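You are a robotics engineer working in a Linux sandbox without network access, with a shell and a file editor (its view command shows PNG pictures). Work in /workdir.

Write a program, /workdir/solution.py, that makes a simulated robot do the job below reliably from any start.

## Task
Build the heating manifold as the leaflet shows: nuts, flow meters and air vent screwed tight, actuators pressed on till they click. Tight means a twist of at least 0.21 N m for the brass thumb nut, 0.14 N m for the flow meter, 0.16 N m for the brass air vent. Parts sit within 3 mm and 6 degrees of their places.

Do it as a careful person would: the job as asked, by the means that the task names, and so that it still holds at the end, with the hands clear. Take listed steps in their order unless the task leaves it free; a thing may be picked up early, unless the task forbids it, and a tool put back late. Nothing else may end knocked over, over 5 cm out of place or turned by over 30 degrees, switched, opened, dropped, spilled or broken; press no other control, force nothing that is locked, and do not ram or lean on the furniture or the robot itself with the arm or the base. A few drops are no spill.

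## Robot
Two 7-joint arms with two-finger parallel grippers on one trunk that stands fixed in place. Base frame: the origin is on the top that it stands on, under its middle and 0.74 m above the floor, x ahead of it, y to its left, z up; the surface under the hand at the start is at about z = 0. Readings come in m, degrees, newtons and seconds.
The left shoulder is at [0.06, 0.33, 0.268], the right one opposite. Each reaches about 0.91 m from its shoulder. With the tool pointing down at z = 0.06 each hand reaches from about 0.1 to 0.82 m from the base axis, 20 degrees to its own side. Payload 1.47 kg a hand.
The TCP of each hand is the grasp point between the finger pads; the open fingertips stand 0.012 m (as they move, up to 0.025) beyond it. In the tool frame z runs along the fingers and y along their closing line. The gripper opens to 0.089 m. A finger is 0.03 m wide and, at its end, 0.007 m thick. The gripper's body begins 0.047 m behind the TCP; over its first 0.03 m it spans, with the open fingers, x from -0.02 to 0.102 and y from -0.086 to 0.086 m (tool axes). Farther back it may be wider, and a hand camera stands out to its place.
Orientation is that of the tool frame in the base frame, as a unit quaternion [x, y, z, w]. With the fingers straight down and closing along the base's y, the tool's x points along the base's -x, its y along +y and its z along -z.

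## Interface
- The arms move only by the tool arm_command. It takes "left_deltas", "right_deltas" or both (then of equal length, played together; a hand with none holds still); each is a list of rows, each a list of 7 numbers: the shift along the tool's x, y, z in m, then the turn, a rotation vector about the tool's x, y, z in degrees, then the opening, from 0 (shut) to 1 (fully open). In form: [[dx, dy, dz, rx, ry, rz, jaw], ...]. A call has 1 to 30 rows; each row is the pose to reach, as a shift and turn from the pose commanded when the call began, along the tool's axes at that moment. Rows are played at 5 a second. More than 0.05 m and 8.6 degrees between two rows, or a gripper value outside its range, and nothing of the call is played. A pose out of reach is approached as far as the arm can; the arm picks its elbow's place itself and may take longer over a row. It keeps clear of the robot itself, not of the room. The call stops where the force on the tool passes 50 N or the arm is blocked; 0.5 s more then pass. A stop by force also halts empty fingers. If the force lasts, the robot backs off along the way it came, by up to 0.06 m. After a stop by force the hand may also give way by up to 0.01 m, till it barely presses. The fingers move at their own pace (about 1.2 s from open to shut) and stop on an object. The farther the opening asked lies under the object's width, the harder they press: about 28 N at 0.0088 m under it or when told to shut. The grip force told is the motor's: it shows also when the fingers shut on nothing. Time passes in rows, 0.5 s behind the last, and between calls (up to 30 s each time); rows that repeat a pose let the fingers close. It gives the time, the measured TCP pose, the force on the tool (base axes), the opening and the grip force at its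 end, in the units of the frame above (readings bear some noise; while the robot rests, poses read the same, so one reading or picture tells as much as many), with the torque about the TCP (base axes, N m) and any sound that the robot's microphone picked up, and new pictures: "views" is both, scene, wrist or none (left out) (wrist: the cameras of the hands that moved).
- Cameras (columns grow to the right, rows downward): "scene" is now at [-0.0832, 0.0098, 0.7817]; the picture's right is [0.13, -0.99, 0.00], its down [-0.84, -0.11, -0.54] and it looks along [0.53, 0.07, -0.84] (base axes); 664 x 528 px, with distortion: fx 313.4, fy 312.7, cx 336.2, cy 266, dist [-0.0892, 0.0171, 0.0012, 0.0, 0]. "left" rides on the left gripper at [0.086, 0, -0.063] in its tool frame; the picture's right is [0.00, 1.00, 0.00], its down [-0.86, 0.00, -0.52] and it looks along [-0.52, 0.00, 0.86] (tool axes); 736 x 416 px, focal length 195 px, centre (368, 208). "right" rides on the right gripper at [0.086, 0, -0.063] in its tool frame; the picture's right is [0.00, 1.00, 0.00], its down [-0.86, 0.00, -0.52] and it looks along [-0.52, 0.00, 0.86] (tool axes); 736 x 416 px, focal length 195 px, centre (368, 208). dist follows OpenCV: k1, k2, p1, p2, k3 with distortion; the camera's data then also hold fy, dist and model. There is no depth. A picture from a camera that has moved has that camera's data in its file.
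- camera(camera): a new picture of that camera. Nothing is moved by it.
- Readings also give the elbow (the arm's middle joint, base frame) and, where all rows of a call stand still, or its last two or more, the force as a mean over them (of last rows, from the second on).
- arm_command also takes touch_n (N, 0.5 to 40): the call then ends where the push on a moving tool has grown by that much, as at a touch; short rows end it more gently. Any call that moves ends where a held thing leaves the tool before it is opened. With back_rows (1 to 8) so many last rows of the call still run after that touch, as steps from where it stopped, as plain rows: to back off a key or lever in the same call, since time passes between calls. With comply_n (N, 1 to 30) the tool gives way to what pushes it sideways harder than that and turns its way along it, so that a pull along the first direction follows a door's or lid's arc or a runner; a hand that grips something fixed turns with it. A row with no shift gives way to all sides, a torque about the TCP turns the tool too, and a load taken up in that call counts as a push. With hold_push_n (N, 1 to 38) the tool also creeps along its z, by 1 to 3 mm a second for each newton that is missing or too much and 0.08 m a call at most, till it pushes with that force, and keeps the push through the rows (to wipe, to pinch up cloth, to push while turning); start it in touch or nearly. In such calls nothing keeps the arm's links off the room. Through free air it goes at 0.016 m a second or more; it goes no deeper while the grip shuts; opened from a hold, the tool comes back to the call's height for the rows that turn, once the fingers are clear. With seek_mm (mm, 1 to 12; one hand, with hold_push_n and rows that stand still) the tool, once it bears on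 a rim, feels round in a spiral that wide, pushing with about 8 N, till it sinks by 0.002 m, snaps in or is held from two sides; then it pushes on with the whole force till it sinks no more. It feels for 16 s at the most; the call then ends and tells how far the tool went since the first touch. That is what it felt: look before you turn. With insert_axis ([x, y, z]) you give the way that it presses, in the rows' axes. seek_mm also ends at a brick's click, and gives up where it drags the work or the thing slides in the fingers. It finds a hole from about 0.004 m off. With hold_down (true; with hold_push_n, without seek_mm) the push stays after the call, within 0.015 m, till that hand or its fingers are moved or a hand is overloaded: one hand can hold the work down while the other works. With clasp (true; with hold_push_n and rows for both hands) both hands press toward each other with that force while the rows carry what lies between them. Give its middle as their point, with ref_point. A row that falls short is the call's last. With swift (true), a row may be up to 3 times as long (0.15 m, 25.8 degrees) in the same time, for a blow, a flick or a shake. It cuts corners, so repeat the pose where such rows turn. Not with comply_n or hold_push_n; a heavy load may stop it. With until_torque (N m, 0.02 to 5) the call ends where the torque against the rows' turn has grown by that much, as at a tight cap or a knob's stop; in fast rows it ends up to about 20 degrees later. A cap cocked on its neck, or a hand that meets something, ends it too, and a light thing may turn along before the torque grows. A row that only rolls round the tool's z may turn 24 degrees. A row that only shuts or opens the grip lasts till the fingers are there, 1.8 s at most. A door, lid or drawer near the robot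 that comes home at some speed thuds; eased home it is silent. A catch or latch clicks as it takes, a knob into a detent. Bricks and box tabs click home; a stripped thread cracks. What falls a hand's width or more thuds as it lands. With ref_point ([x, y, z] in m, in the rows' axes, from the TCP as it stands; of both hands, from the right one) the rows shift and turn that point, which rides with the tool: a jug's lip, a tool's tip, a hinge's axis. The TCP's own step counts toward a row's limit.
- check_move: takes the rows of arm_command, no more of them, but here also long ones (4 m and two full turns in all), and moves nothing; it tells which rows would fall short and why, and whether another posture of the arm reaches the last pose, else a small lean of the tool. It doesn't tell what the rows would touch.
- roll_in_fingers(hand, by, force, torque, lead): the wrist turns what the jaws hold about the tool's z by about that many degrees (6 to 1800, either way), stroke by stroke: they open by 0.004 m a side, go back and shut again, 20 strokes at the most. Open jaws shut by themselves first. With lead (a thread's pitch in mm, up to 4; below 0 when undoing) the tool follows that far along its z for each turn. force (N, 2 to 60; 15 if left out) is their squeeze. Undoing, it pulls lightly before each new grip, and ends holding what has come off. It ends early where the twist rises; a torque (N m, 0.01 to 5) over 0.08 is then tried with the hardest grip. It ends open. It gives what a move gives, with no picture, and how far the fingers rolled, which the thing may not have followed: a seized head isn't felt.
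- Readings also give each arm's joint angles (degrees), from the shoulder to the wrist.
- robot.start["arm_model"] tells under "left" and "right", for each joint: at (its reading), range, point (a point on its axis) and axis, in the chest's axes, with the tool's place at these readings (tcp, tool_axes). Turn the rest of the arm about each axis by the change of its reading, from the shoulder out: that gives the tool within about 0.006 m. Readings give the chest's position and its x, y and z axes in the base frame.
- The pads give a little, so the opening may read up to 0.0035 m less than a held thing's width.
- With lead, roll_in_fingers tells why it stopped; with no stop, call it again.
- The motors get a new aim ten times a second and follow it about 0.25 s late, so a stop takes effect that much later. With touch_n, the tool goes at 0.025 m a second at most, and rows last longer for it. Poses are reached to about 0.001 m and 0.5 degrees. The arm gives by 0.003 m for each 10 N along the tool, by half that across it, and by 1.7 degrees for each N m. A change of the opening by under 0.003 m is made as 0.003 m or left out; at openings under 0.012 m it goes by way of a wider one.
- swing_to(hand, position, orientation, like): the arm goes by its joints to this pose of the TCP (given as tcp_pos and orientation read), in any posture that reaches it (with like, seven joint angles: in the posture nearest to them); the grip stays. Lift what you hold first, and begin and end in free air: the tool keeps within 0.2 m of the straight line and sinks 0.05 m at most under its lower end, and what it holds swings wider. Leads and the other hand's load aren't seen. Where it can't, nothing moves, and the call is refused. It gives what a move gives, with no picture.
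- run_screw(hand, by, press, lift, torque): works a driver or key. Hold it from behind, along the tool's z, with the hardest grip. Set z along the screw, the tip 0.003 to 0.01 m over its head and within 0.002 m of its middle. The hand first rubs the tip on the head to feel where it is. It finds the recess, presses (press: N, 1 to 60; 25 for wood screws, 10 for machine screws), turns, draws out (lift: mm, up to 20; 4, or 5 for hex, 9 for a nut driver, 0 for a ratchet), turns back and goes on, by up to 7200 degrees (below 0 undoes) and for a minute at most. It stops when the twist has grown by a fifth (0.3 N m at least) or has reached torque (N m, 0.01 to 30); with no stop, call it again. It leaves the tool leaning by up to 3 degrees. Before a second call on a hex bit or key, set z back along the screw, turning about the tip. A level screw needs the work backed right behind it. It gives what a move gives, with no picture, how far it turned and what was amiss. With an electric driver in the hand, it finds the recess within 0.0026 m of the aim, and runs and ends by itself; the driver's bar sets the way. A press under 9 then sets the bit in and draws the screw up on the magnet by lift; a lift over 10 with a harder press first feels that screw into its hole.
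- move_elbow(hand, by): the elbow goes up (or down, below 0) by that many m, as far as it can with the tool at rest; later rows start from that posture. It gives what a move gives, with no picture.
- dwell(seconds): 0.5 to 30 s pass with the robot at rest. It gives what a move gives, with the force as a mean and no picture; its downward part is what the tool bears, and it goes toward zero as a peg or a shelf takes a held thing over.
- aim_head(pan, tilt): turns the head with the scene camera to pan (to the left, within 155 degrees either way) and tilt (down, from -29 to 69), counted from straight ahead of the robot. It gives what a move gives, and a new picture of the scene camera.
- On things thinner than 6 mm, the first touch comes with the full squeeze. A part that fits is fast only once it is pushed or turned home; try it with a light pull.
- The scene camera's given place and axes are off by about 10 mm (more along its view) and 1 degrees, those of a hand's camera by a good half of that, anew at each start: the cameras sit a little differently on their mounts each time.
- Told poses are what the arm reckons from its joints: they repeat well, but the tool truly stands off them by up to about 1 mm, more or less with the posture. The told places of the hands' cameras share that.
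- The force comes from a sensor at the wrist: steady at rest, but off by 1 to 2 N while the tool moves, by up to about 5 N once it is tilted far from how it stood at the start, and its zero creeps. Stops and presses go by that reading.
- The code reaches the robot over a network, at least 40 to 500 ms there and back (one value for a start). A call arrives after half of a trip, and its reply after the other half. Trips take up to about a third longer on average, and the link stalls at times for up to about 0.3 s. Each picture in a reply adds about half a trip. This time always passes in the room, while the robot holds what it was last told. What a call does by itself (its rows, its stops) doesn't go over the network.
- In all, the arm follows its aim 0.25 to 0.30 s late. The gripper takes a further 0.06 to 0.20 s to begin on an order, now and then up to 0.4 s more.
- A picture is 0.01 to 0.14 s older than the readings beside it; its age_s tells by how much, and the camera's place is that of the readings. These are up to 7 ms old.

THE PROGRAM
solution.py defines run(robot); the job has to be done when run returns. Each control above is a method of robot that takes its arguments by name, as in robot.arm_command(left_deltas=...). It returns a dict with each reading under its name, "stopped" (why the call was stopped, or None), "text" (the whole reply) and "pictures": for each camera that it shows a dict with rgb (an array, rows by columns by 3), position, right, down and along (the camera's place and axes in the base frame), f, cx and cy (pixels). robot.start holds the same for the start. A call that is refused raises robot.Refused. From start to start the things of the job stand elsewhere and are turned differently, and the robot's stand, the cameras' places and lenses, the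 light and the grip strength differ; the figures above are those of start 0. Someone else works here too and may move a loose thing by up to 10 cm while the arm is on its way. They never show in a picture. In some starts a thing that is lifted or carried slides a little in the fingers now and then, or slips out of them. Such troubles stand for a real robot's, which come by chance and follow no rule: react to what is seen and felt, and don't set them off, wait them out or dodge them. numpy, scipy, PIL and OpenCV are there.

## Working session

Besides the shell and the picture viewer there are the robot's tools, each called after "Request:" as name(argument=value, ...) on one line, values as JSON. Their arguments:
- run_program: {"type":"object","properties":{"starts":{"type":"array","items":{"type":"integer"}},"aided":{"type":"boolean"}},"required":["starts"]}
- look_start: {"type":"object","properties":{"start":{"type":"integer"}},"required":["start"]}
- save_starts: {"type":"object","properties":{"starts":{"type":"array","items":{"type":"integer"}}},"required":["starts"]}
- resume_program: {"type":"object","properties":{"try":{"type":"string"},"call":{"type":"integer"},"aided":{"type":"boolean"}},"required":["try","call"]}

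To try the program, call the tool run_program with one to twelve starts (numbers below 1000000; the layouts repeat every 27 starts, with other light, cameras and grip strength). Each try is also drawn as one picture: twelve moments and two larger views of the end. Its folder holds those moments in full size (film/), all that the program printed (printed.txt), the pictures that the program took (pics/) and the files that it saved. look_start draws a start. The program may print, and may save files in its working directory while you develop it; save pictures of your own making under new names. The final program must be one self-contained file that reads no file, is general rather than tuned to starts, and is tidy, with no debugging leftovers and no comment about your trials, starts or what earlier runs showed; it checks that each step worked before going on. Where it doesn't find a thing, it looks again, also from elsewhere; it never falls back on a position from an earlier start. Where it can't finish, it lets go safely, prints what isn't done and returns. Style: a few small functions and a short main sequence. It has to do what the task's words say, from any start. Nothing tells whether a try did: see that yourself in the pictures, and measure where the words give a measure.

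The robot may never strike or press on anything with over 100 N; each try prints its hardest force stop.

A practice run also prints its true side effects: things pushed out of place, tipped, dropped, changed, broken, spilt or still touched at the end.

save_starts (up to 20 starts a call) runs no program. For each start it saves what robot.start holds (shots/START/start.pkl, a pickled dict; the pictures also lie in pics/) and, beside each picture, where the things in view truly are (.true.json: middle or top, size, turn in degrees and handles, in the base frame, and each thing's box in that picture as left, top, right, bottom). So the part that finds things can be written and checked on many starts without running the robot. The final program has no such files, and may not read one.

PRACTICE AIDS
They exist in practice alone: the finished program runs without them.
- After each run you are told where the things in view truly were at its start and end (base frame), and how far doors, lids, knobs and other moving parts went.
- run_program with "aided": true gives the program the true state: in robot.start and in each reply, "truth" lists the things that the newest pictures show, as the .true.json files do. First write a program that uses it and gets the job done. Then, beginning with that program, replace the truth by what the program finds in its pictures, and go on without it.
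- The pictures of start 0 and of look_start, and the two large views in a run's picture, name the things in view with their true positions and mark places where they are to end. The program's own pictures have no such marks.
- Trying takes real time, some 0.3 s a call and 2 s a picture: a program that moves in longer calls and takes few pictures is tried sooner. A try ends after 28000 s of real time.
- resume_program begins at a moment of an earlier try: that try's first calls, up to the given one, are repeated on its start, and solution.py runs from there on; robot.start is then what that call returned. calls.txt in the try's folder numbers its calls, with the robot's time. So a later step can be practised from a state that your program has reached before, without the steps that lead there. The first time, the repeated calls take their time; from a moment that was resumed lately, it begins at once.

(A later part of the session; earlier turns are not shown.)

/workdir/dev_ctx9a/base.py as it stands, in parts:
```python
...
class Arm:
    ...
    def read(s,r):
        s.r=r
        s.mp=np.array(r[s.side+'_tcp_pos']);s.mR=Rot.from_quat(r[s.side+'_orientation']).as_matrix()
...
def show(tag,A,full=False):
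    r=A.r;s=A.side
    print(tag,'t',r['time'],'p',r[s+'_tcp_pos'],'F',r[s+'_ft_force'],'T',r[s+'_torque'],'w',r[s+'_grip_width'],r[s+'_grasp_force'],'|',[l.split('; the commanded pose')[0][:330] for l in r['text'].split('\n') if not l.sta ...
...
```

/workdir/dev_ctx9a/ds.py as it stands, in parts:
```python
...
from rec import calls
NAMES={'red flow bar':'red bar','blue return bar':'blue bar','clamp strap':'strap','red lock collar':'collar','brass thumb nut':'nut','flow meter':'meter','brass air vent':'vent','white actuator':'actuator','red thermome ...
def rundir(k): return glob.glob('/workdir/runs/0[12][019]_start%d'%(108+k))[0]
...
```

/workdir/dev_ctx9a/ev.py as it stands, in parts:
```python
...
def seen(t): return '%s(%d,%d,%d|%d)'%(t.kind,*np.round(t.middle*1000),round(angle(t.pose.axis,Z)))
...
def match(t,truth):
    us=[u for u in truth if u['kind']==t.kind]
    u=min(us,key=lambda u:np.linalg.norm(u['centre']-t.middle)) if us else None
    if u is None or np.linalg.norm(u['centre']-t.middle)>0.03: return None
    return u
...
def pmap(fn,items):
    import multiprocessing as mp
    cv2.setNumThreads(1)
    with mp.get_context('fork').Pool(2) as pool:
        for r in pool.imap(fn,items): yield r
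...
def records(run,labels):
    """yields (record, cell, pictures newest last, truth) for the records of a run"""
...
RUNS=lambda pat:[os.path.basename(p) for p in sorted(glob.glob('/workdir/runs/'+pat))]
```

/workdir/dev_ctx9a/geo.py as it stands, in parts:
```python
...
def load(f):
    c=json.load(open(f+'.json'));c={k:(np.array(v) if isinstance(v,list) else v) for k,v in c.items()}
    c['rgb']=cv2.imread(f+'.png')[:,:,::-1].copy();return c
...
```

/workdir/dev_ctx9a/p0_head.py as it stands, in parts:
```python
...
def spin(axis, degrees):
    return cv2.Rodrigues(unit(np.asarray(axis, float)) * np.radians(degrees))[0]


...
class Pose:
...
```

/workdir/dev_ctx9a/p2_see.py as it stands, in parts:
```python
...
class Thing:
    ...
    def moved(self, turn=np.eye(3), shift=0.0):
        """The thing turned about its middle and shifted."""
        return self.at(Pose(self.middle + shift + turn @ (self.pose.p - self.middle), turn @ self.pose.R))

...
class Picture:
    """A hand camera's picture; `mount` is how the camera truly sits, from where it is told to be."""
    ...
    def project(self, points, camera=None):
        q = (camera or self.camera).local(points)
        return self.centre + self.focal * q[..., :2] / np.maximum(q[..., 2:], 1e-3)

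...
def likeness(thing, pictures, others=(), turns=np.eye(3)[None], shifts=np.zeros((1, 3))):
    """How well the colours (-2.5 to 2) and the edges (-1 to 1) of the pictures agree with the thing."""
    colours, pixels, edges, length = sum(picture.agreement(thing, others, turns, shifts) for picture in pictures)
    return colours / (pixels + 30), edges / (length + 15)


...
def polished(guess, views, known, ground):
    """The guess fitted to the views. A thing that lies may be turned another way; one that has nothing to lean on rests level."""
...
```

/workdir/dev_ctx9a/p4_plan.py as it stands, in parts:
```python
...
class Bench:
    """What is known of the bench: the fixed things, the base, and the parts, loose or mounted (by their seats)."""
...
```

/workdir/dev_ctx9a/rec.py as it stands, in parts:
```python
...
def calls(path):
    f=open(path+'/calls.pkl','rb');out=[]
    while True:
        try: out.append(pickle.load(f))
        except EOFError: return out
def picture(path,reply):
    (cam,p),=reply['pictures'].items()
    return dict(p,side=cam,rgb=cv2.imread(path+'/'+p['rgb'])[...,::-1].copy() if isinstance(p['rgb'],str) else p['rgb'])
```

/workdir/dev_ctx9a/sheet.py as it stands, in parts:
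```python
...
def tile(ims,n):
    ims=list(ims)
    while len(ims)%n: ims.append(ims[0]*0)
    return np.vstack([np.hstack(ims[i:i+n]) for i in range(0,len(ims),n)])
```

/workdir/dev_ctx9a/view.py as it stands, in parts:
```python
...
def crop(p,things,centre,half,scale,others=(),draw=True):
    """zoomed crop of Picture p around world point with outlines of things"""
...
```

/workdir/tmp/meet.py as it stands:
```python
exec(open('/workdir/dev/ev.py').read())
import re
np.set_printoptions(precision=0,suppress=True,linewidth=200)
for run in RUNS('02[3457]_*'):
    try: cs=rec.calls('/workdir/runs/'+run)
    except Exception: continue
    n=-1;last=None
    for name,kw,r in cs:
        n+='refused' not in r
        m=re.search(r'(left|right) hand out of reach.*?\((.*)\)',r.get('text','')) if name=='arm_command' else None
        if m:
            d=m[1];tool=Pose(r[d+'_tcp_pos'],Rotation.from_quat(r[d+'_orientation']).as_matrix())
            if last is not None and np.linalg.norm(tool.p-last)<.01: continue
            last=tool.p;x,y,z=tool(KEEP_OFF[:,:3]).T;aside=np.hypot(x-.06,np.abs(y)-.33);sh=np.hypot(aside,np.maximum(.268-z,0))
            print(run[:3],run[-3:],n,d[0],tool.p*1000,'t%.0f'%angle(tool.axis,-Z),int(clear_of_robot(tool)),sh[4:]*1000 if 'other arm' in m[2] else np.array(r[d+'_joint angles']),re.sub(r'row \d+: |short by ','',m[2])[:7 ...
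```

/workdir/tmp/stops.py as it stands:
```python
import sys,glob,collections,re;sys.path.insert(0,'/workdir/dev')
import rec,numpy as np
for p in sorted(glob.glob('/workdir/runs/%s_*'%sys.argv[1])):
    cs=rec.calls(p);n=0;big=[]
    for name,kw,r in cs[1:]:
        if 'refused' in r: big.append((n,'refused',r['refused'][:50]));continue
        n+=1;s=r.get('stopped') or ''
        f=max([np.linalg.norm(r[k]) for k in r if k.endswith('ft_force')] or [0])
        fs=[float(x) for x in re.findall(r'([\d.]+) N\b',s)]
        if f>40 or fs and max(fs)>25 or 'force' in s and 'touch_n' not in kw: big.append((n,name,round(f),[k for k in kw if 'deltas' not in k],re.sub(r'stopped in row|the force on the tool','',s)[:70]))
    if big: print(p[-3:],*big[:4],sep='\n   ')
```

View /workdir/tmp/show.png

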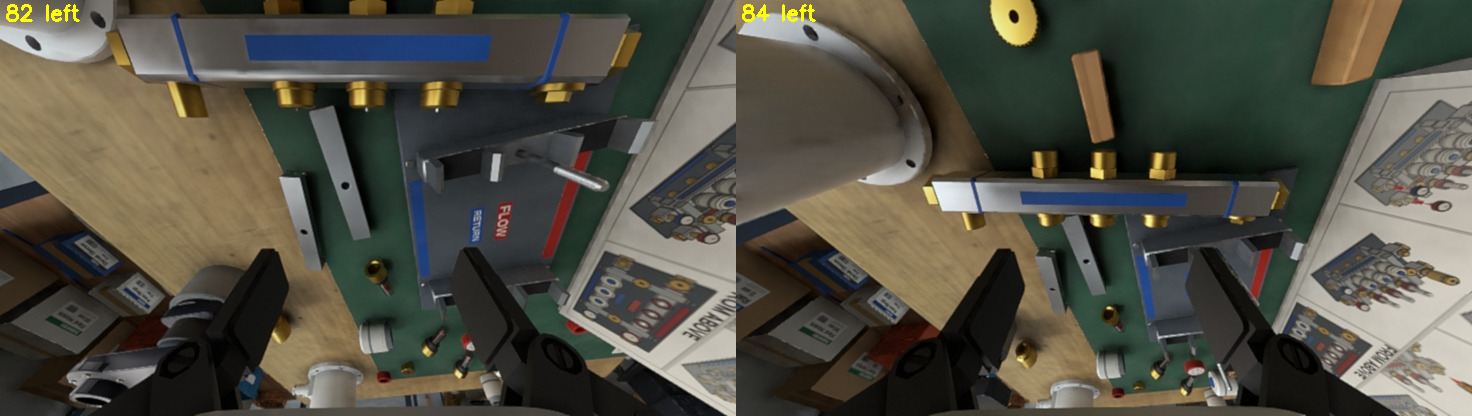

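```bash
cd /workdir; awk -F'[][ ]' '$2>=360 && $2<=640' runs/027_start194/notes.txt | cut -c1-170 | grep -v "===\|track" | head -40; echo; awk -F'[][ ]' '$2>=1050 && $2<=1200' runs/027_start192/notes.txt | cut -c1-150 | grep -v "===\|track\|hold\|pass" | head -30; grep "inspect blue" runs/027_start192/notes.txt | cut -c1-150
```

```text
[360 1275s] roll [453.1,99.7,124.7] fingers rolled: 1.0 | strokes: 2 | stopped: the twist at the wrist rose to the torque asked for
[369 1305s] take meter(218,-363,18|103){-2.0,-2.1,1.3|-4} right tilt 19 cost 136 fits 0 spare 16
[374 1318s] TROUBLE the meter slipped
[390 1358s] take meter(216,-368,18|102){1.4,-1.5,0.2|-2} left tilt 15 cost 162 fits 0 spare 16
[396 1371s] hold meter(225,-368,83|102){1.5,-1.4,1.7|-2} 1.35 0.313 26
[404 1390s] hold meter(269,-15,120|51){0.7,0.3,1.6|-2} 1.56 0.258 26
[404 1390s] pass meter(270,-15,120|51){-0.1,0.4,1.7|-2} -> meter(269,-13,124|48){0.6,-1.6,-2.4|1} [1.41,0.29]
[412 1408s] hold meter(270,-13,124|49){0.1,-0.7,-1.3|0} 1.53 0.0417 19.9 SLID [0.0,0.0,4.0] 0.628
[416 1416s] hold meter(453,51,140|0){1.2,-0.2,1.9|1} 0.994 0.213 19.9
[418 1421s] poke [-0.3,-5.0] 8.03 [-0.3,-4.6] [2.0,-0.6,1.0]
[420 1425s] poke [0.0,0.0] 6.73 [0.3,-0.64] [1.8,-0.2,-0.5]
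[422 1428s] poke [1.5,0.0] 4.93 [1.4,-0.44] [1.5,-1.0,-0.6]
[428 1436s] inspect meter(453,52,117|0){0.8,-0.5,24.6|1} [0.07,-0.36,0.39] [-0.0,-0.0,-0.0] [0.47,0.1]
[428 1436s] TROUBLE the meter does not sit on its seat
[478 1554s] found actuator(503,-425,26|180) actuator(569,-342,29|90){-0.1,-1.1,0.7|0} actuator(367,-168,29|90){0.6,-0.3,0.6|0} red thermometer(504,-267,25|0){-0.5,-0.6,0.
[485 1598s] gone meter(350,-280,20|97){-1.3,-0.6,0.4|0} [0.15,0.24]
[485 1598s] take meter(351,-282,15|103){-2.1,1.1,5.4|-6} right tilt 19 cost 228 fits 0 spare 9
[491 1616s] hold meter(342,-272,81|103){-2.6,1.1,5.1|-6} 0.452 0.211 25.6
[499 1637s] hold meter(270,17,121|45){-0.5,-5.0,3.4|-6} 1.02 0.18 25.6
[499 1637s] pass meter(271,17,120|45){-0.5,-4.5,3.8|-6} -> meter(270,13,125|39){0.1,-0.7,-0.9|0} [1.21,0.37]
[507 1654s] hold meter(269,13,123|39){0.7,-0.3,-0.5|0} 1.55 0.146 19.6
[510 1660s] hold meter(453,52,139|0){0.4,0.2,-1.2|0} 1.16 0.137 19.6
[512 1665s] poke [0.3,-5.0] 11.1 [0.6,-5.0] [1.0,-0.2,1.4]
[514 1668s] poke [0.0,0.0] 6.11 [0.28,-0.6] [0.7,-0.2,1.4]
[520 1677s] inspect meter(453,50,116|0){-0.4,0.3,0.8|0} [0.02,0.24,-0.82] [0.0,0.0,-0.0] [1.07,0.35]
[523 1756s] roll [453.4,49.9,124.0] fingers rolled: 1039.0 | strokes: 8 | stopped: the twist at the wrist rose to the torque asked for
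[524 1768s] roll [453.2,49.5,123.8] fingers rolled: 1.0 | strokes: 2 | stopped: the twist at the wrist rose to the torque asked for
[526 1771s] TROUBLE no meter was found that can be taken
[576 1888s] found actuator(503,-425,26|180) actuator(569,-342,29|90){-0.3,-1.3,0.9|0} actuator(366,-168,29|90){1.7,-0.0,0.8|0} red thermometer(506,-265,21|12){-3.3,-3.0,3
[576 1888s] TROUBLE no meter was found that can be taken
[630 2042s] found actuator(503,-425,26|180) actuator(569,-342,29|90){0.0,-1.0,0.8|0} actuator(368,-167,29|90){0.0,-1.0,1.0|0} red thermometer(503,-267,24|0){0.5,-1.0,0.7|
[630 2042s] TROUBLE no meter was found that can be taken

[1051 3185s] inspect collar(403,1,101|0){0.4,1.2,0.8|0} [-0.19,-0.29,-0.83] [0.0,-0.0,0.0] [1.96,0.58]
[1057 3199s] take vent(35,-95,15|90){-0.1,0.8,0.9|0} left tilt 12 cost 132 fits 0 spare 16
[1087 3258s] poke [-5.0,0.2] 9.83 [-4.8,0.2] [-0.1,0.3,0.6]
[1089 3261s] poke [0.0,0.0] 4.43 [0.26,1.4] [1.2,2.6,0.5]
[1096 3270s] inspect vent(404,177,116|0){-0.5,2.9,-1.7|0} [-0.34,0.13,1.66] [-0.0,-0.0,-0.0] [1.36,0.39]
[1099 3340s] roll [404.6,180.0,137.6] fingers rolled: 950.0 | strokes: 6
[1100 3366s] roll [404.3,179.8,137.8] fingers rolled: 113.0 | strokes: 3 | stopped: the twist at the wrist rose to the torque asked for
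[1101 3378s] roll [404.3,179.8,137.7] fingers rolled: 1.0 | strokes: 2 | stopped: the twist at the wrist rose to the torque asked for
[1110 3396s] take actuator(193,-130,30|90){-0.3,0.9,0.4|0} right tilt 0 cost 95 fits 0 spare 16
[1139 3453s] poke [4.9,-0.9] 13.8 [3.7,-1.3] [-0.3,0.2,-0.9]
[1141 3456s] poke [0.0,0.0] 3.61 [1.55,-0.26] [0.5,1.3,0.2]
[1147 3463s] inspect actuator(314,96,110|0){0.4,0.2,1.2|0} [1.4,0.69,1.28] [-0.0,0.0,0.0] [1.92,0.53]
[1150 3474s] press 10 [314.4,96.1,161.8] [0.1,3.2,10.0] [1.08,-1.28,-0.0] 
[1151 3476s] press 14 [314.0,96.9,161.5] [0.5,3.1,13.3] [0.62,-0.46,-0.0] 
[1152 3478s] press 18 [313.6,96.9,161.5] [-1.0,4.2,19.8] [0.45,-0.63,-0.0] 
[1153 3480s] press 22 [313.7,96.9,161.6] [0.1,4.6,20.7] [0.38,-0.69,-0.0] 
[1154 3482s] press 26 [313.9,97.0,161.6] [-1.3,4.6,26.3] [0.79,-0.59,-0.0] 
[1155 3484s] press 30 [313.9,97.0,161.5] [-2.8,3.8,29.9] [1.02,-0.47,-0.0] 
[1156 3486s] press 34 [313.8,97.0,161.5] [-2.4,6.1,34.0] [0.86,-0.81,-0.0] 
[1157 3488s] press 38 [313.3,97.0,161.2] [-1.7,6.1,37.5] [0.25,-0.81,-0.0] 
[1158 3489s] TROUBLE the actuator did not click
[1166 3498s] inspect actuator(313,96,110|0){-0.1,0.9,1.4|0} [0.94,0.07,1.08] [-0.0,0.0,-0.0] [1.95,0.55]
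[1169 3508s] press 10 [313.5,96.8,161.7] [-2.1,2.3,8.8] [0.62,-0.45,-0.0] 
[1170 3510s] press 14 [313.5,96.6,161.6] [-1.3,4.1,12.9] [0.5,-0.91,-0.0] 
[1171 3512s] press 18 [313.6,96.6,161.5] [-2.6,3.5,16.6] [0.79,-0.82,-0.0] 
[1172 3514s] press 22 [313.5,96.7,161.5] [-1.8,3.9,21.8] [0.57,-0.79,-0.0] 
[1173 3516s] press 26 [313.7,96.5,161.2] [-2.9,3.5,25.5] [0.94,-0.92,-0.0] 
[1174 3518s] press 30 [313.5,96.9,161.2] [-2.2,3.3,29.1] [0.63,-0.49,-0.0] 
[1175 3520s] press 34 [313.5,96.9,161.0] [-3.8,3.7,35.0] [0.87,-0.55,-0.0] 
[1176 3522s] press 38 [313.4,96.8,161.3] [-3.2,5.4,38.8] [0.68,-0.91,-0.0] 
[389 1058s] inspect blue bar(313,49,61|1){-1.1,-0.7,6.8|127} [0.2,0.07,0.7] [-0.45,0.39,-0.04] [0.34,0.02]
[660 1895s] inspect blue bar(313,48,62|1){0.3,-2.7,-0.1|179} [1.15,-0.09,1.6] [0.18,-0.51,0.02] [1.06,0.36]
[669 1909s] inspect blue bar(313,48,63|0){0.3,-2.8,-1.2|180} [1.0,-0.1,2.7] [0.15,0.13,0.02] [1.07,0.36]
```

```bash
cd /workdir; python3 - <<'EOF'
exec(open('/workdir/dev/ev.py').read())
path='/workdir/runs/027_start194';cs=[c for c in rec.calls(path) if 'refused' not in c[2]];ims=[]
P=np.array([.535,.041,.039])
for i in range(420,480):
    if cs[i][0]=='camera':
        d=rec.picture(path,cs[i][2]);p=Picture(d,FULL_OPEN,Pose());u,v=p.project(P);t=[t for t in cs[i][2].get('truth',[]) if t['name']=='flow meter' and np.linalg.norm(t['centre']-P)<.03]
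        if 40<u<690 and 40<v<370:
            print(i,int(u),int(v),t[:1] and {k:t[0][k] for k in('centre','tilt','yaw')});u,v=int(u),int(v)
            im=cv2.resize(np.pad(d['rgb'],((60,60),(60,60),(0,0)))[v:v+120,u:u+120,::-1],None,fx=3,fy=3,interpolation=cv2.INTER_CUBIC);cv2.putText(im,str(i),(5,20),0,.7,(0,255,255),2);ims.append(im)
ims=ims[:8];ims+=[ims[0]*0]*(-len(ims)%4)
cv2.imwrite('/workdir/tmp/show.png',np.vstack([np.hstack(ims[i:i+4]) for i in range(0,len(ims),4)]))
EOF
```

```text
428 378 95 {'centre': [0.535, 0.041, 0.039], 'tilt': 151, 'yaw': 44.0}
436 379 97 {'centre': [0.535, 0.041, 0.039], 'tilt': 151, 'yaw': 44.0}
447 432 354 {'centre': [0.535, 0.041, 0.039], 'tilt': 151, 'yaw': 44.0}
451 215 330 {'centre': [0.535, 0.041, 0.039], 'tilt': 151, 'yaw': 44.0}
459 339 320 {'centre': [0.535, 0.041, 0.039], 'tilt': 151, 'yaw': 44.0}
464 326 355 {'centre': [0.535, 0.041, 0.039], 'tilt': 151, 'yaw': 44.0}
469 528 310 {'centre': [0.535, 0.041, 0.039], 'tilt': 151, 'yaw': 44.0}
478 398 301 {'centre': [0.535, 0.041, 0.039], 'tilt': 151, 'yaw': 44.0}
```

View /workdir/tmp/show.png

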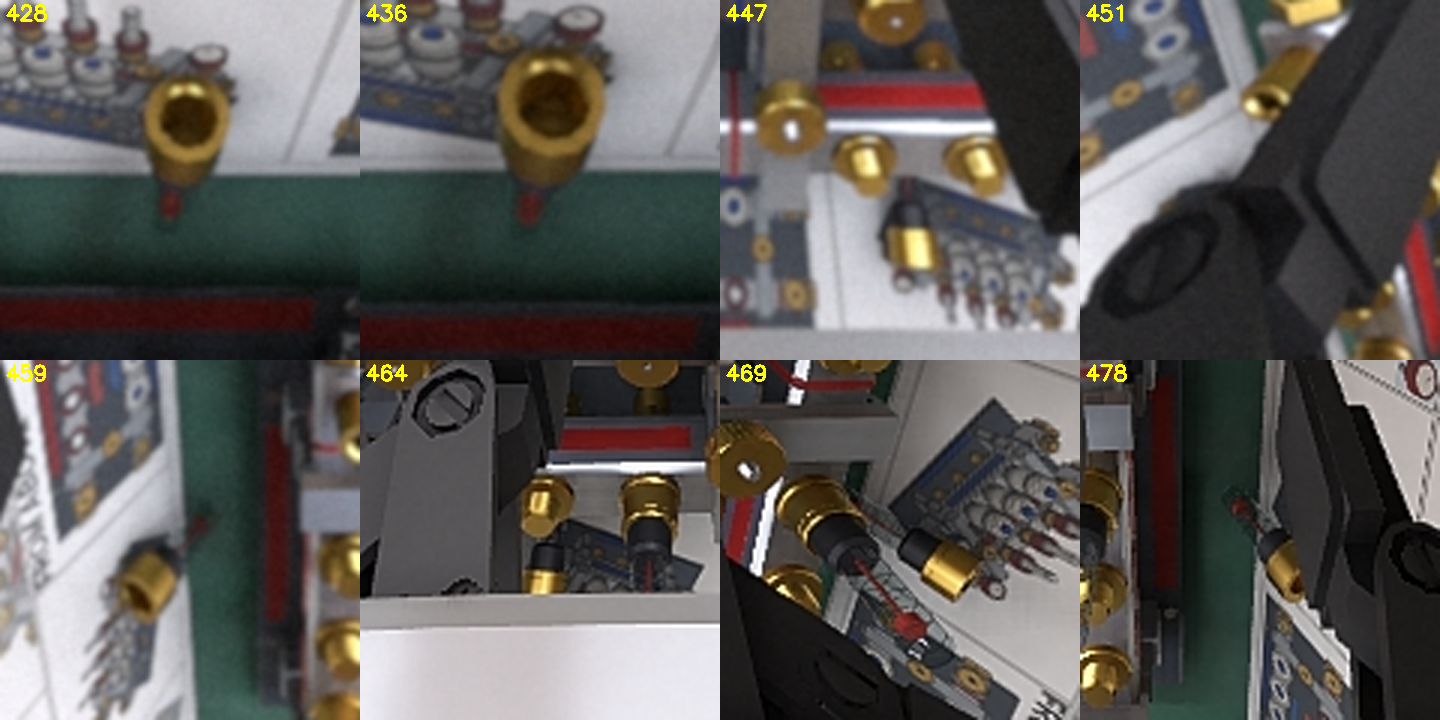

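```bash
cd /workdir; cat > tmp/pokes.py <<'EOF'
import glob,re,sys,numpy as np,collections
out=collections.defaultdict(list)
for p in sorted(glob.glob('/workdir/runs/02[4-9]_*/notes.txt')+glob.glob('/workdir/runs/03*/notes.txt')):
    L=open(p).read().split('\n');seq=[];kind=None
    for i,l in enumerate(L):
        m=re.match(r'\[(\d+) \d+s\] (\w+) (.*)',l)
        if not m: continue
        if m[2]=='hold': kind=m[3].split('(')[0];w=m[3].split(' SLID')[0].split()[-1]
        if m[2]=='poke': seq.append(float(m[3].split()[1]))
        if m[2]=='sought': seq.append(100+float(m[3].split()[0]))
        if m[2] in('inspect','TROUBLE') and seq:
            bad=m[2]=='TROUBLE' or 'TROUBLE' in L[i+1];out[kind].append((p.split('/')[-2][-3:],m[1],seq,bad,w));seq=[]
for k,xs in out.items():
    print(k,len(xs),'pokes',collections.Counter(len(x[2]) for x in xs).most_common())
    if k in('meter','vent','actuator'):
        d=np.array([x[2][0]-x[2][-1] for x in xs if not x[3] and x[2][-1]<90]);print('  drop',np.percentile(d,[0,2,5,10,25,50,75,100]).round(1),'rim',np.percentile([x[2][0] for x in xs],[0,5,50,95,100]).round(1))
    else: print('  end',np.percentile([x[2][-1] for x in xs if not x[3] and x[2][-1]<90],[0,5,50,95,100]).round(1))
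    for x in xs:
        if x[3] or len(x[2])>2+(k in('meter','vent','actuator')) or k in('meter','vent') and x[2][0]-x[2][-1]<3.9: print('    ',*x[:2],np.round(x[2],1).tolist(),*x[3:])
EOF
python3 tmp/pokes.py | cut -c1-170
```

```text
red bar 40 pokes [(1, 36), (3, 3), (12, 1)]
  end [-1.9 -1.   0.6  2.8  5.8]
     142 106 [15.2, 16.9, 0.4] False 32.1
     144 104 [6.3, 7.8, 5.7] False 31.9
     167 139 [13.9, 17.5, 0.7] False 32
     194 118 [1.5] True 31.9
     215 142 [14.3, 14.5, 15.3, 14.7, 15.1, 13.1, 14.3, 14.8, 15.0, 13.6, 15.3, 108.6] True 15.6
blue bar 39 pokes [(1, 38), (6, 1)]
  end [-4.4 -3.9  0.3  2.5  4.2]
     192 389 [11.7, 11.9, 10.7, 11.5, 10.9, 5.6] True 20.9
strap 72 pokes [(1, 62), (3, 5), (2, 3), (4, 2)]
  end [-4.6 -1.6 -0.3  3.4  4.9]
     137 162 [21.9, 23.6, -0.5] False 20
     151 380 [32.1, 32.4, 32.2, 1.4] False 20.1
     162 182 [29.5, 29.0, 1.4] False 20.2
     163 168 [24.5, 25.9, -1.4] False 20
     177 165 [27.6, 27.5, -0.6] False 19.9
     195 162 [26.0, 27.2, 0.2] False 20.5
     201 414 [7.3, 6.4, 6.2, 4.9] False 20
nut 72 pokes [(1, 39), (3, 18), (4, 7), (5, 3), (12, 3), (9, 1), (2, 1)]
  end [3.9 4.1 5.4 5.8 6.1]
     139 194 [16.0, 16.5, 16.2, 17.4, 5.5] False 28.1
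     143 238 [15.1, 14.6, 4.0] False 27.1
     145 191 [14.3, 15.7, 4.9] False 27.6
     145 240 [15.6, 17.2, 5.1] False 27.2
     149 269 [16.3, 16.2, 5.2] False 26.9
     149 302 [14.6, 15.6, 4.5] False 27.3
     151 448 [17.1, 15.8, 16.8, 4.9] False 28.1
     154 245 [16.2, 17.3, 5.3] False 27.5
     155 257 [13.9, 14.8, 15.8, 3.9] False 27.6
     157 190 [14.4, 15.8, 3.9] False 27.6
     157 226 [15.0, 17.3, 5.7] False 28.1
     162 278 [16.7, 16.2, 17.6, 5.9] False 27.7
     162 340 [17.0, 16.9, 16.0, 4.8] False 27.7
     163 208 [15.0, 16.9, 4.9] False 27.2
     163 247 [17.2, 16.2, 16.9, 4.9] False 27.5
     165 276 [16.6, 17.4, 16.0, 15.5, 17.3, 16.4, 15.2, 17.1, 5.0] False 27.2
     165 310 [15.9, 17.2, 5.6] False 27.6
     167 230 [14.7, 16.4, 5.2] False 26.8
     167 288 [16.2, 16.4, 16.4, 16.8, 5.2] False 28.1
     175 197 [15.9, 17.0, 5.2] False 27.6
     177 203 [16.4, 17.7, 5.4] False 28
     177 237 [15.3, 15.4, 4.7] False 27.6
     179 285 [16.9, 16.5, 16.0, 16.4, 16.3, 16.2, 16.3, 16.0, 16.0, 15.9, 15.9, 104.3] True 27.3
     179 340 [16.6, 16.3, 16.1, 16.3, 16.1, 16.1, 16.0, 16.1, 16.1, 15.8, 15.9, 103.9] False 27.3
     186 200 [15.1, 14.9, 5.1] False 27.5
     187 229 [15.2, 15.8, 16.4, 14.7, 4.3] False 27.6
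     189 268 [15.2, 16.7, 16.0, 5.4] False 26.9
     192 758 [15.6, 16.6, 5.4] False 27.2
     192 794 [16.4, 16.2, 17.4, 5.4] False 27.5
     194 241 [17.1, 18.2, 6.1] False 27.6
     212 266 [15.7, 17.7, 5.5] False 26.9
     213 328 [16.7, 17.3, 16.7, 16.2, 17.0, 17.3, 16.5, 17.1, 14.6, 17.0, 17.0, 104.8] False 26.7
meter 105 pokes [(2, 85), (4, 13), (3, 5), (14, 1), (5, 1)]
  drop [2.8 2.8 3.2 4.8 5.2 5.4 5.6 6.2] rim [ 3.9  7.5  9.  10.9 11.5]
     137 373 [8.6, 7.1, 7.1, 2.9] False 19.6
     142 280 [9.4, 7.5, 7.8, 4.0] False 19.6
     143 295 [9.0, 8.0, 8.6, 3.4] False 19.6
     143 350 [7.8, 5.9, 6.8, 4.6] False 19.6
     144 324 [8.7, 7.5, 8.4, 3.2] False 19.6
     144 391 [8.2, 7.4, 7.3, 3.3] False 19.6
     146 324 [7.8, 4.3] False 19.6
     154 372 [3.9, 3.4, 2.9, 2.8, 2.6, 2.9, 2.6, 2.6, 2.6, 2.5, 2.4, 2.4, 2.4, 97.0] False 20
     155 413 [9.3, 5.7] False 19.6
     157 281 [10.3, 8.2, 8.9, 4.5] False 19.7
     162 444 [9.4, 7.5, 6.5] False 19.4
     177 290 [8.3, 6.1, 6.4, 2.6] False 19.6
     177 404 [8.8, 6.1, 6.0] False 19.6
     179 437 [9.6, 6.6] False 19.2
     179 507 [10.2, 7.6, 8.6, 8.3, 4.8] False 19.5
     187 416 [10.7, 9.7, 7.9] False 19.9
     194 428 [8.0, 6.7, 4.9] True 19.9
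     201 608 [8.5, 7.1, 7.5, 3.1] False 19.1
     201 678 [7.5, 5.1, 5.8, 2.2] False 19.1
     204 361 [8.9, 7.2, 6.6, 2.9] False 19.7
     204 478 [8.5, 6.0, 7.0, 2.7] False 20
     207 639 [7.7, 4.9] False 20
     212 421 [9.0, 6.7, 7.3, 3.8] False 19.5
collar 99 pokes [(1, 72), (3, 22), (5, 2), (2, 2), (12, 1)]
  end [-4.  -1.5 -0.5  0.4  5.8]
     137 468 [9.0, 9.6, 0.1] False 30.4
     139 454 [7.8, 7.9, 7.5, 7.7, -1.0] False 31
     143 468 [8.3, 9.7, -0.8] False 29.9
     144 465 [8.4, 10.1, -0.5] False 30.8
     155 446 [7.3, 9.1, -1.4] False 30.8
     155 473 [7.4, 9.6, -1.4] False 30
     155 514 [8.6, 8.1, 0.1] False 30.4
     162 550 [8.7, 8.7, -0.3] False 31
     167 508 [8.8, 9.6, 0.0] False 30.8
     167 627 [9.1, 9.0, 1.1] False 30.8
     168 451 [8.9, 10.3, -0.6] False 30.4
     174 736 [9.4, 10.7, 0.3] False 30.4
     177 439 [10.7, 10.1, 0.7] False 30.8
     179 565 [8.4, 10.3, -0.3] False 30.4
     179 606 [9.2, 11.0, -0.1] False 29.9
     187 470 [10.6, 10.5, 9.1, 10.5, 9.1, 9.8, 9.8, 7.7, 9.6, 8.6, 8.6, 100.1] False 30
     188 486 [8.9, 10.1, -0.8] False 30.9
     189 455 [7.9, 9.4, 8.8, 9.8, -0.7] False 30.1
     192 1038 [8.4, 9.2, -0.4] False 30.8
     201 712 [8.9, 8.5, -0.5] False 30.8
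     204 535 [8.5, 9.4, -0.3] False 30.7
     207 673 [7.6, 7.2, -0.2] False 30
     210 462 [8.6, 7.3, 0.8] False 30.7
     210 526 [9.4, 10.3, -0.3] False 30.4
     213 511 [9.1, 10.0, -0.2] False 30.7
vent 41 pokes [(2, 29), (14, 10), (4, 2)]
  drop [2.8 2.9 3.  4.9 5.  5.2 5.5 5.8] rim [ 7.8  8.1  9.8 17.  20.5]
     142 545 [9.1, 7.0, 7.1, 3.5] False 30.4
     143 561 [7.9, 6.3, 7.7, 2.2] False 30.4
     151 780 [10.0, 6.8] False 30.8
     154 582 [9.9, 7.1] False 30.8
     175 590 [8.3, 5.4] False 30.4
     201 867 [15.9, 16.0, 15.9, 16.2, 15.7, 15.9, 15.9, 15.6, 15.8, 15.7, 15.9, 15.5, 15.7, 115.4] True 30.8
     201 917 [16.7, 16.8, 16.6, 16.9, 16.9, 16.8, 16.7, 16.6, 16.6, 16.8, 16.7, 16.5, 16.6, 116.5] True 30.8
     201 968 [16.9, 16.9, 16.9, 17.2, 17.1, 17.2, 17.1, 17.2, 17.0, 17.1, 17.3, 16.9, 17.0, 116.4] True 30.8
     201 1018 [17.0, 17.1, 16.8, 17.3, 17.1, 17.0, 17.4, 16.6, 17.1, 17.0, 17.1, 16.8, 16.9, 116.3] True 30.4
     201 1106 [20.5, 20.3, 19.8, 19.9, 19.9, 20.0, 19.5, 19.8, 19.6, 19.6, 19.6, 19.2, 19.4, 118.3] True 30.4
     201 1156 [16.7, 16.9, 16.9, 17.3, 17.0, 17.0, 16.8, 16.9, 16.5, 16.8, 16.7, 16.2, 16.6, 115.9] True 30.8
     201 1206 [16.8, 16.8, 16.6, 17.1, 16.9, 16.9, 17.0, 16.8, 16.9, 16.8, 16.9, 16.4, 17.0, 116.0] True 30.8
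     201 1256 [16.9, 16.8, 16.9, 17.2, 17.0, 17.2, 16.9, 16.9, 16.6, 17.2, 17.1, 16.5, 17.0, 116.2] True 30.8
     201 1342 [17.0, 16.8, 16.7, 16.7, 16.7, 16.7, 16.5, 16.6, 16.7, 16.5, 16.7, 16.6, 16.6, 116.3] True 30.4
     201 1392 [16.9, 16.9, 16.9, 17.1, 17.0, 17.2, 17.0, 16.9, 16.9, 17.0, 16.9, 16.6, 16.9, 116.5] True 30.4
actuator 95 pokes [(2, 75), (4, 13), (14, 4), (11, 1), (3, 1), (5, 1)]
  drop [ 6.5  7.2  8.1  8.3  8.5  8.6  8.8 13. ] rim [ 5.6  7.5  8.8 13.2 16.6]
     142 598 [8.5, 5.0, 7.1, 0.1] False 42
     143 620 [8.5, 5.5, 7.2, -0.2] False 41.6
     144 614 [8.9, 6.5, 8.6, 0.6] False 42
     144 668 [8.7, 6.5, 8.7, -0.1] False 41.2
     144 740 [8.8, 6.7, 8.3, 5.7, 5.8, 7.2, 8.4, 6.3, 6.7, 6.2, 0.1] False 41.2
     151 901 [8.6, 6.3, 7.0, 0.4] False 41.7
     157 645 [9.1, 6.1, 8.3, 0.5] False 42
     157 700 [9.4, 5.8, 7.3, 0.5] False 41.5
     167 733 [15.9, 15.5, 15.4, 15.8, 15.9, 15.6, 15.5, 15.7, 15.4, 15.7, 15.6, 15.4, 15.4, 114.2] True 41.3
     167 783 [12.9, 13.1, 12.2, 12.9, 12.7, 12.1, 12.2, 12.6, 12.2, 12.6, 12.5, 11.9, 12.1, 110.6] True 41.6
     167 833 [9.5, 9.2, 8.7, 8.1, 8.1, 8.0, 7.8, 8.0, 7.8, 8.1, 8.1, 7.6, 7.8, 106.6] True 41.6
     167 883 [11.7, 11.8, 11.3, 11.5, 11.1, 11.2, 11.2, 11.2, 11.0, 11.4, 11.4, 11.0, 11.1, 111.1] True 41.3
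     167 971 [8.9, 5.6, 7.0, -0.1] False 42
     167 1027 [8.8, 5.7, 6.5, -0.2] False 41.6
     167 1131 [8.2, 4.8, 6.7, 4.8, -1.1] False 41.6
     174 898 [9.3, 7.2, 6.9, 0.5] False 42
     175 696 [8.8, 6.7, 7.0, 0.3] False 41.5
     179 720 [9.1, 6.5, 6.8, 0.5] False 42.1
     204 715 [8.8, 6.1, 5.6, 0.1] False 41.5
red thermometer 29 pokes [(1, 19), (3, 8), (5, 2)]
  end [-2.3 -1.9 -0.3  0.   0.3]
     137 690 [15.8, 17.3, -0.2] False 35.7
     144 780 [15.4, 16.6, 15.4, 16.5, -1.1] False 35.9
     155 752 [14.3, 15.5, -1.3] False 36
     168 731 [13.7, 17.0, -1.9] False 35.6
     175 780 [15.2, 16.7, -0.5] False 36
     177 726 [15.5, 17.2, 15.9, 18.4, -0.3] False 35.7
     179 888 [16.1, 16.3, -0.2] False 35.1
     188 853 [14.6, 16.5, -2.3] False 35.7
     207 973 [15.4, 16.2, -0.5] False 35.2
     210 746 [15.4, 15.5, -0.7] False 35.7
blue thermometer 29 pokes [(1, 21), (3, 8)]
  end [-1.7 -1.5 -0.5  0.1  0.6]
     144 807 [15.1, 16.3, -1.2] False 35.2
     151 997 [15.3, 15.9, -1.0] False 35.5
     154 768 [14.2, 15.9, -1.3] False 35.6
     163 753 [15.3, 16.6, -0.5] False 35.6
     168 686 [15.0, 16.6, -0.6] False 35.1
     175 805 [15.2, 16.5, -0.4] False 36
     187 799 [16.3, 17.4, -0.1] False 36
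     188 827 [15.8, 16.4, -0.7] False 36
```

```bash
cd /workdir
cat dev/view.py | head -40; cat > tmp/bar2.py <<'EOF'
exec(open('/workdir/dev/ev.py').read())
def job(run):
    out=[]
    for r,c,t,pics,truth in records(run,('confirm','look')):
        if t.kind not in BARS: continue
        b=c.bench;u=match(t,truth)
        if u is None: continue
        others=[o for o in b.others() if not(o.kind==t.kind)]
        out.append((run,r['n'],r['label'],t.kind,(t.pose.p,t.pose.R),[(o.kind,o.pose.p,o.pose.R,o.mounted) for o in others],u,[(dict(position=p.told.p,right=p.told.R[:,0],down=p.told.R[:,1],along=p.told.R[:,2],f=p.focal,cx=p.centre[0]+.5,cy=p.centre[1]+.5,rgb=cv2.imencode('.png',p.rgb)[1]),(lambda m:(m.p,m.R))(p.told.inv()@p.camera)) for p in pics],(b.origin.p,b.origin.R)))
    pickle.dump(out,open('/workdir/tmp/bars/%s.pkl'%run,'wb'));return len(out)
os.makedirs('/workdir/tmp/bars',exist_ok=True)
print(list(pmap(job,RUNS('02[457]_*'))))
EOF
export OMP_NUM_THREADS=1 OPENBLAS_NUM_THREADS=1; time python3 tmp/bar2.py
```

```text
import cv2,numpy as np
def crop(p,things,centre,half,scale,others=(),draw=True):
    """zoomed crop of Picture p around world point with outlines of things"""
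    c=p.project(np.asarray(centre));M=np.array([[scale,0,(half-c[0])*scale],[0,scale,(half-c[1])*scale]])
    im=cv2.warpAffine(p.rgb[:,:,::-1],M,(int(2*half*scale),)*2,flags=cv2.INTER_CUBIC)
    if draw:
        for t in things:
            _,uv,n=p.outline(t,[o for o in others if o is not t])
            for q in uv@M[:,:2].T+M[:,2]: cv2.circle(im,(int(q[0]*16),int(q[1]*16)),14,(255,0,255),-1,cv2.LINE_AA,4)
    return im
def whole(p,things,scale=1,rows=300,label=True):
    im=cv2.resize(p.rgb[:rows,:,::-1],None,fx=scale,fy=scale,interpolation=cv2.INTER_CUBIC)
    for t in things:
        _,uv,n=p.outline(t,[o for o in things if o is not t])
        for q in (uv+.5)*scale-.5: cv2.circle(im,(int(q[0]*16),int(q[1]*16)),10,(255,0,255),-1,cv2.LINE_AA,4)
        if len(uv) and label: cv2.putText(im,t.kind[:7],tuple(int(v) for v in uv.min(0)*scale),0,0.4,(0,255,255),1)
    return im
def tile(ims,n):
    ims=list(ims)
    while len(ims)%n: ims.append(ims[0]*0)
    return np.vstack([np.hstack(ims[i:i+n]) for i in range(0,len(ims),n)])
[6, 6, 6, 6, 6, 6, 6, 6, 16, 6, 6, 6, 6, 6, 7, 7, 6, 7, 6, 6, 6, 6, 6, 7, 6, 12, 8, 6, 15, 6, 8, 6, 6, 6, 10, 9]
real	2m17.107s
user	4m19.372s
sys	0m3.784s
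```

```bash
cd /workdir; cat > tmp/barlib.py <<'EOF'
exec(open('/workdir/dev/ev.py').read())
def bar_cases(run):
    for run,n,label,kind,P,others,u,pics,origin in pickle.load(open('/workdir/tmp/bars/%s.pkl'%run,'rb')):
        os_=[]
        for k,p,R,m in others:
            o=Thing(k,Pose(p,R));o.mounted=m;os_.append(o)
        b=Bench(Pose(*origin));b.base=next(o for o in os_ if o.kind=='base')
        yield types.SimpleNamespace(run=run[-3:],n=n,label=label,t=Thing(kind,Pose(*P)),others=os_,u=u,bench=b,
            pics=[Picture(dict(d,rgb=cv2.imdecode(d['rgb'],1)),FULL_OPEN,Pose(*m)) for d,m in pics])
BRUNS=[os.path.basename(p)[:-4] for p in sorted(glob.glob('/workdir/tmp/bars/*.pkl'))]
EOF
cat > tmp/bar3.py <<'EOF'
exec(open('/workdir/tmp/barlib.py').read())
c=next(c for c in bar_cases('027_start213') if c.n==129)
print(c.u)
t=Thing(c.t.kind,Pose(R=spin(Z,c.u['yaw'])));t=t.moved(shift=np.array(c.u['centre'])-t.middle)
t=fit(t,c.pics,c.others,(0.008,0.008,0.0005,0.003,0.003,0.3),(3,2,2))
f=polished(c.t,c.pics,c.others,c.bench.ground)
print(seen(t),likeness(t,c.pics,c.others),seen(f),likeness(f,c.pics,c.others))
cv2.imwrite('/workdir/tmp/show.png',view.tile([view.crop(p,[x],t.middle,110,3.2,c.others,d) for p in c.pics for x,d in((t,False),(t,True))],2))
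EOF
export OMP_NUM_THREADS=1 OPENBLAS_NUM_THREADS=1; python3 tmp/bar3.py
```

```text
{'name': 'red flow bar', 'centre': [0.369, 0.325, 0.047], 'size': [0.31, 0.032, 0.075], 'yaw': -90.0, 'tilt': 0, 'foot_top_z': [0.009, 0.084], 'kind': 'red bar'}
red bar(369,325,47|0) (array([1.68089603]), array([0.46994585])) red bar(371,324,47|7) (array([1.64618554]), array([0.51236383]))
```

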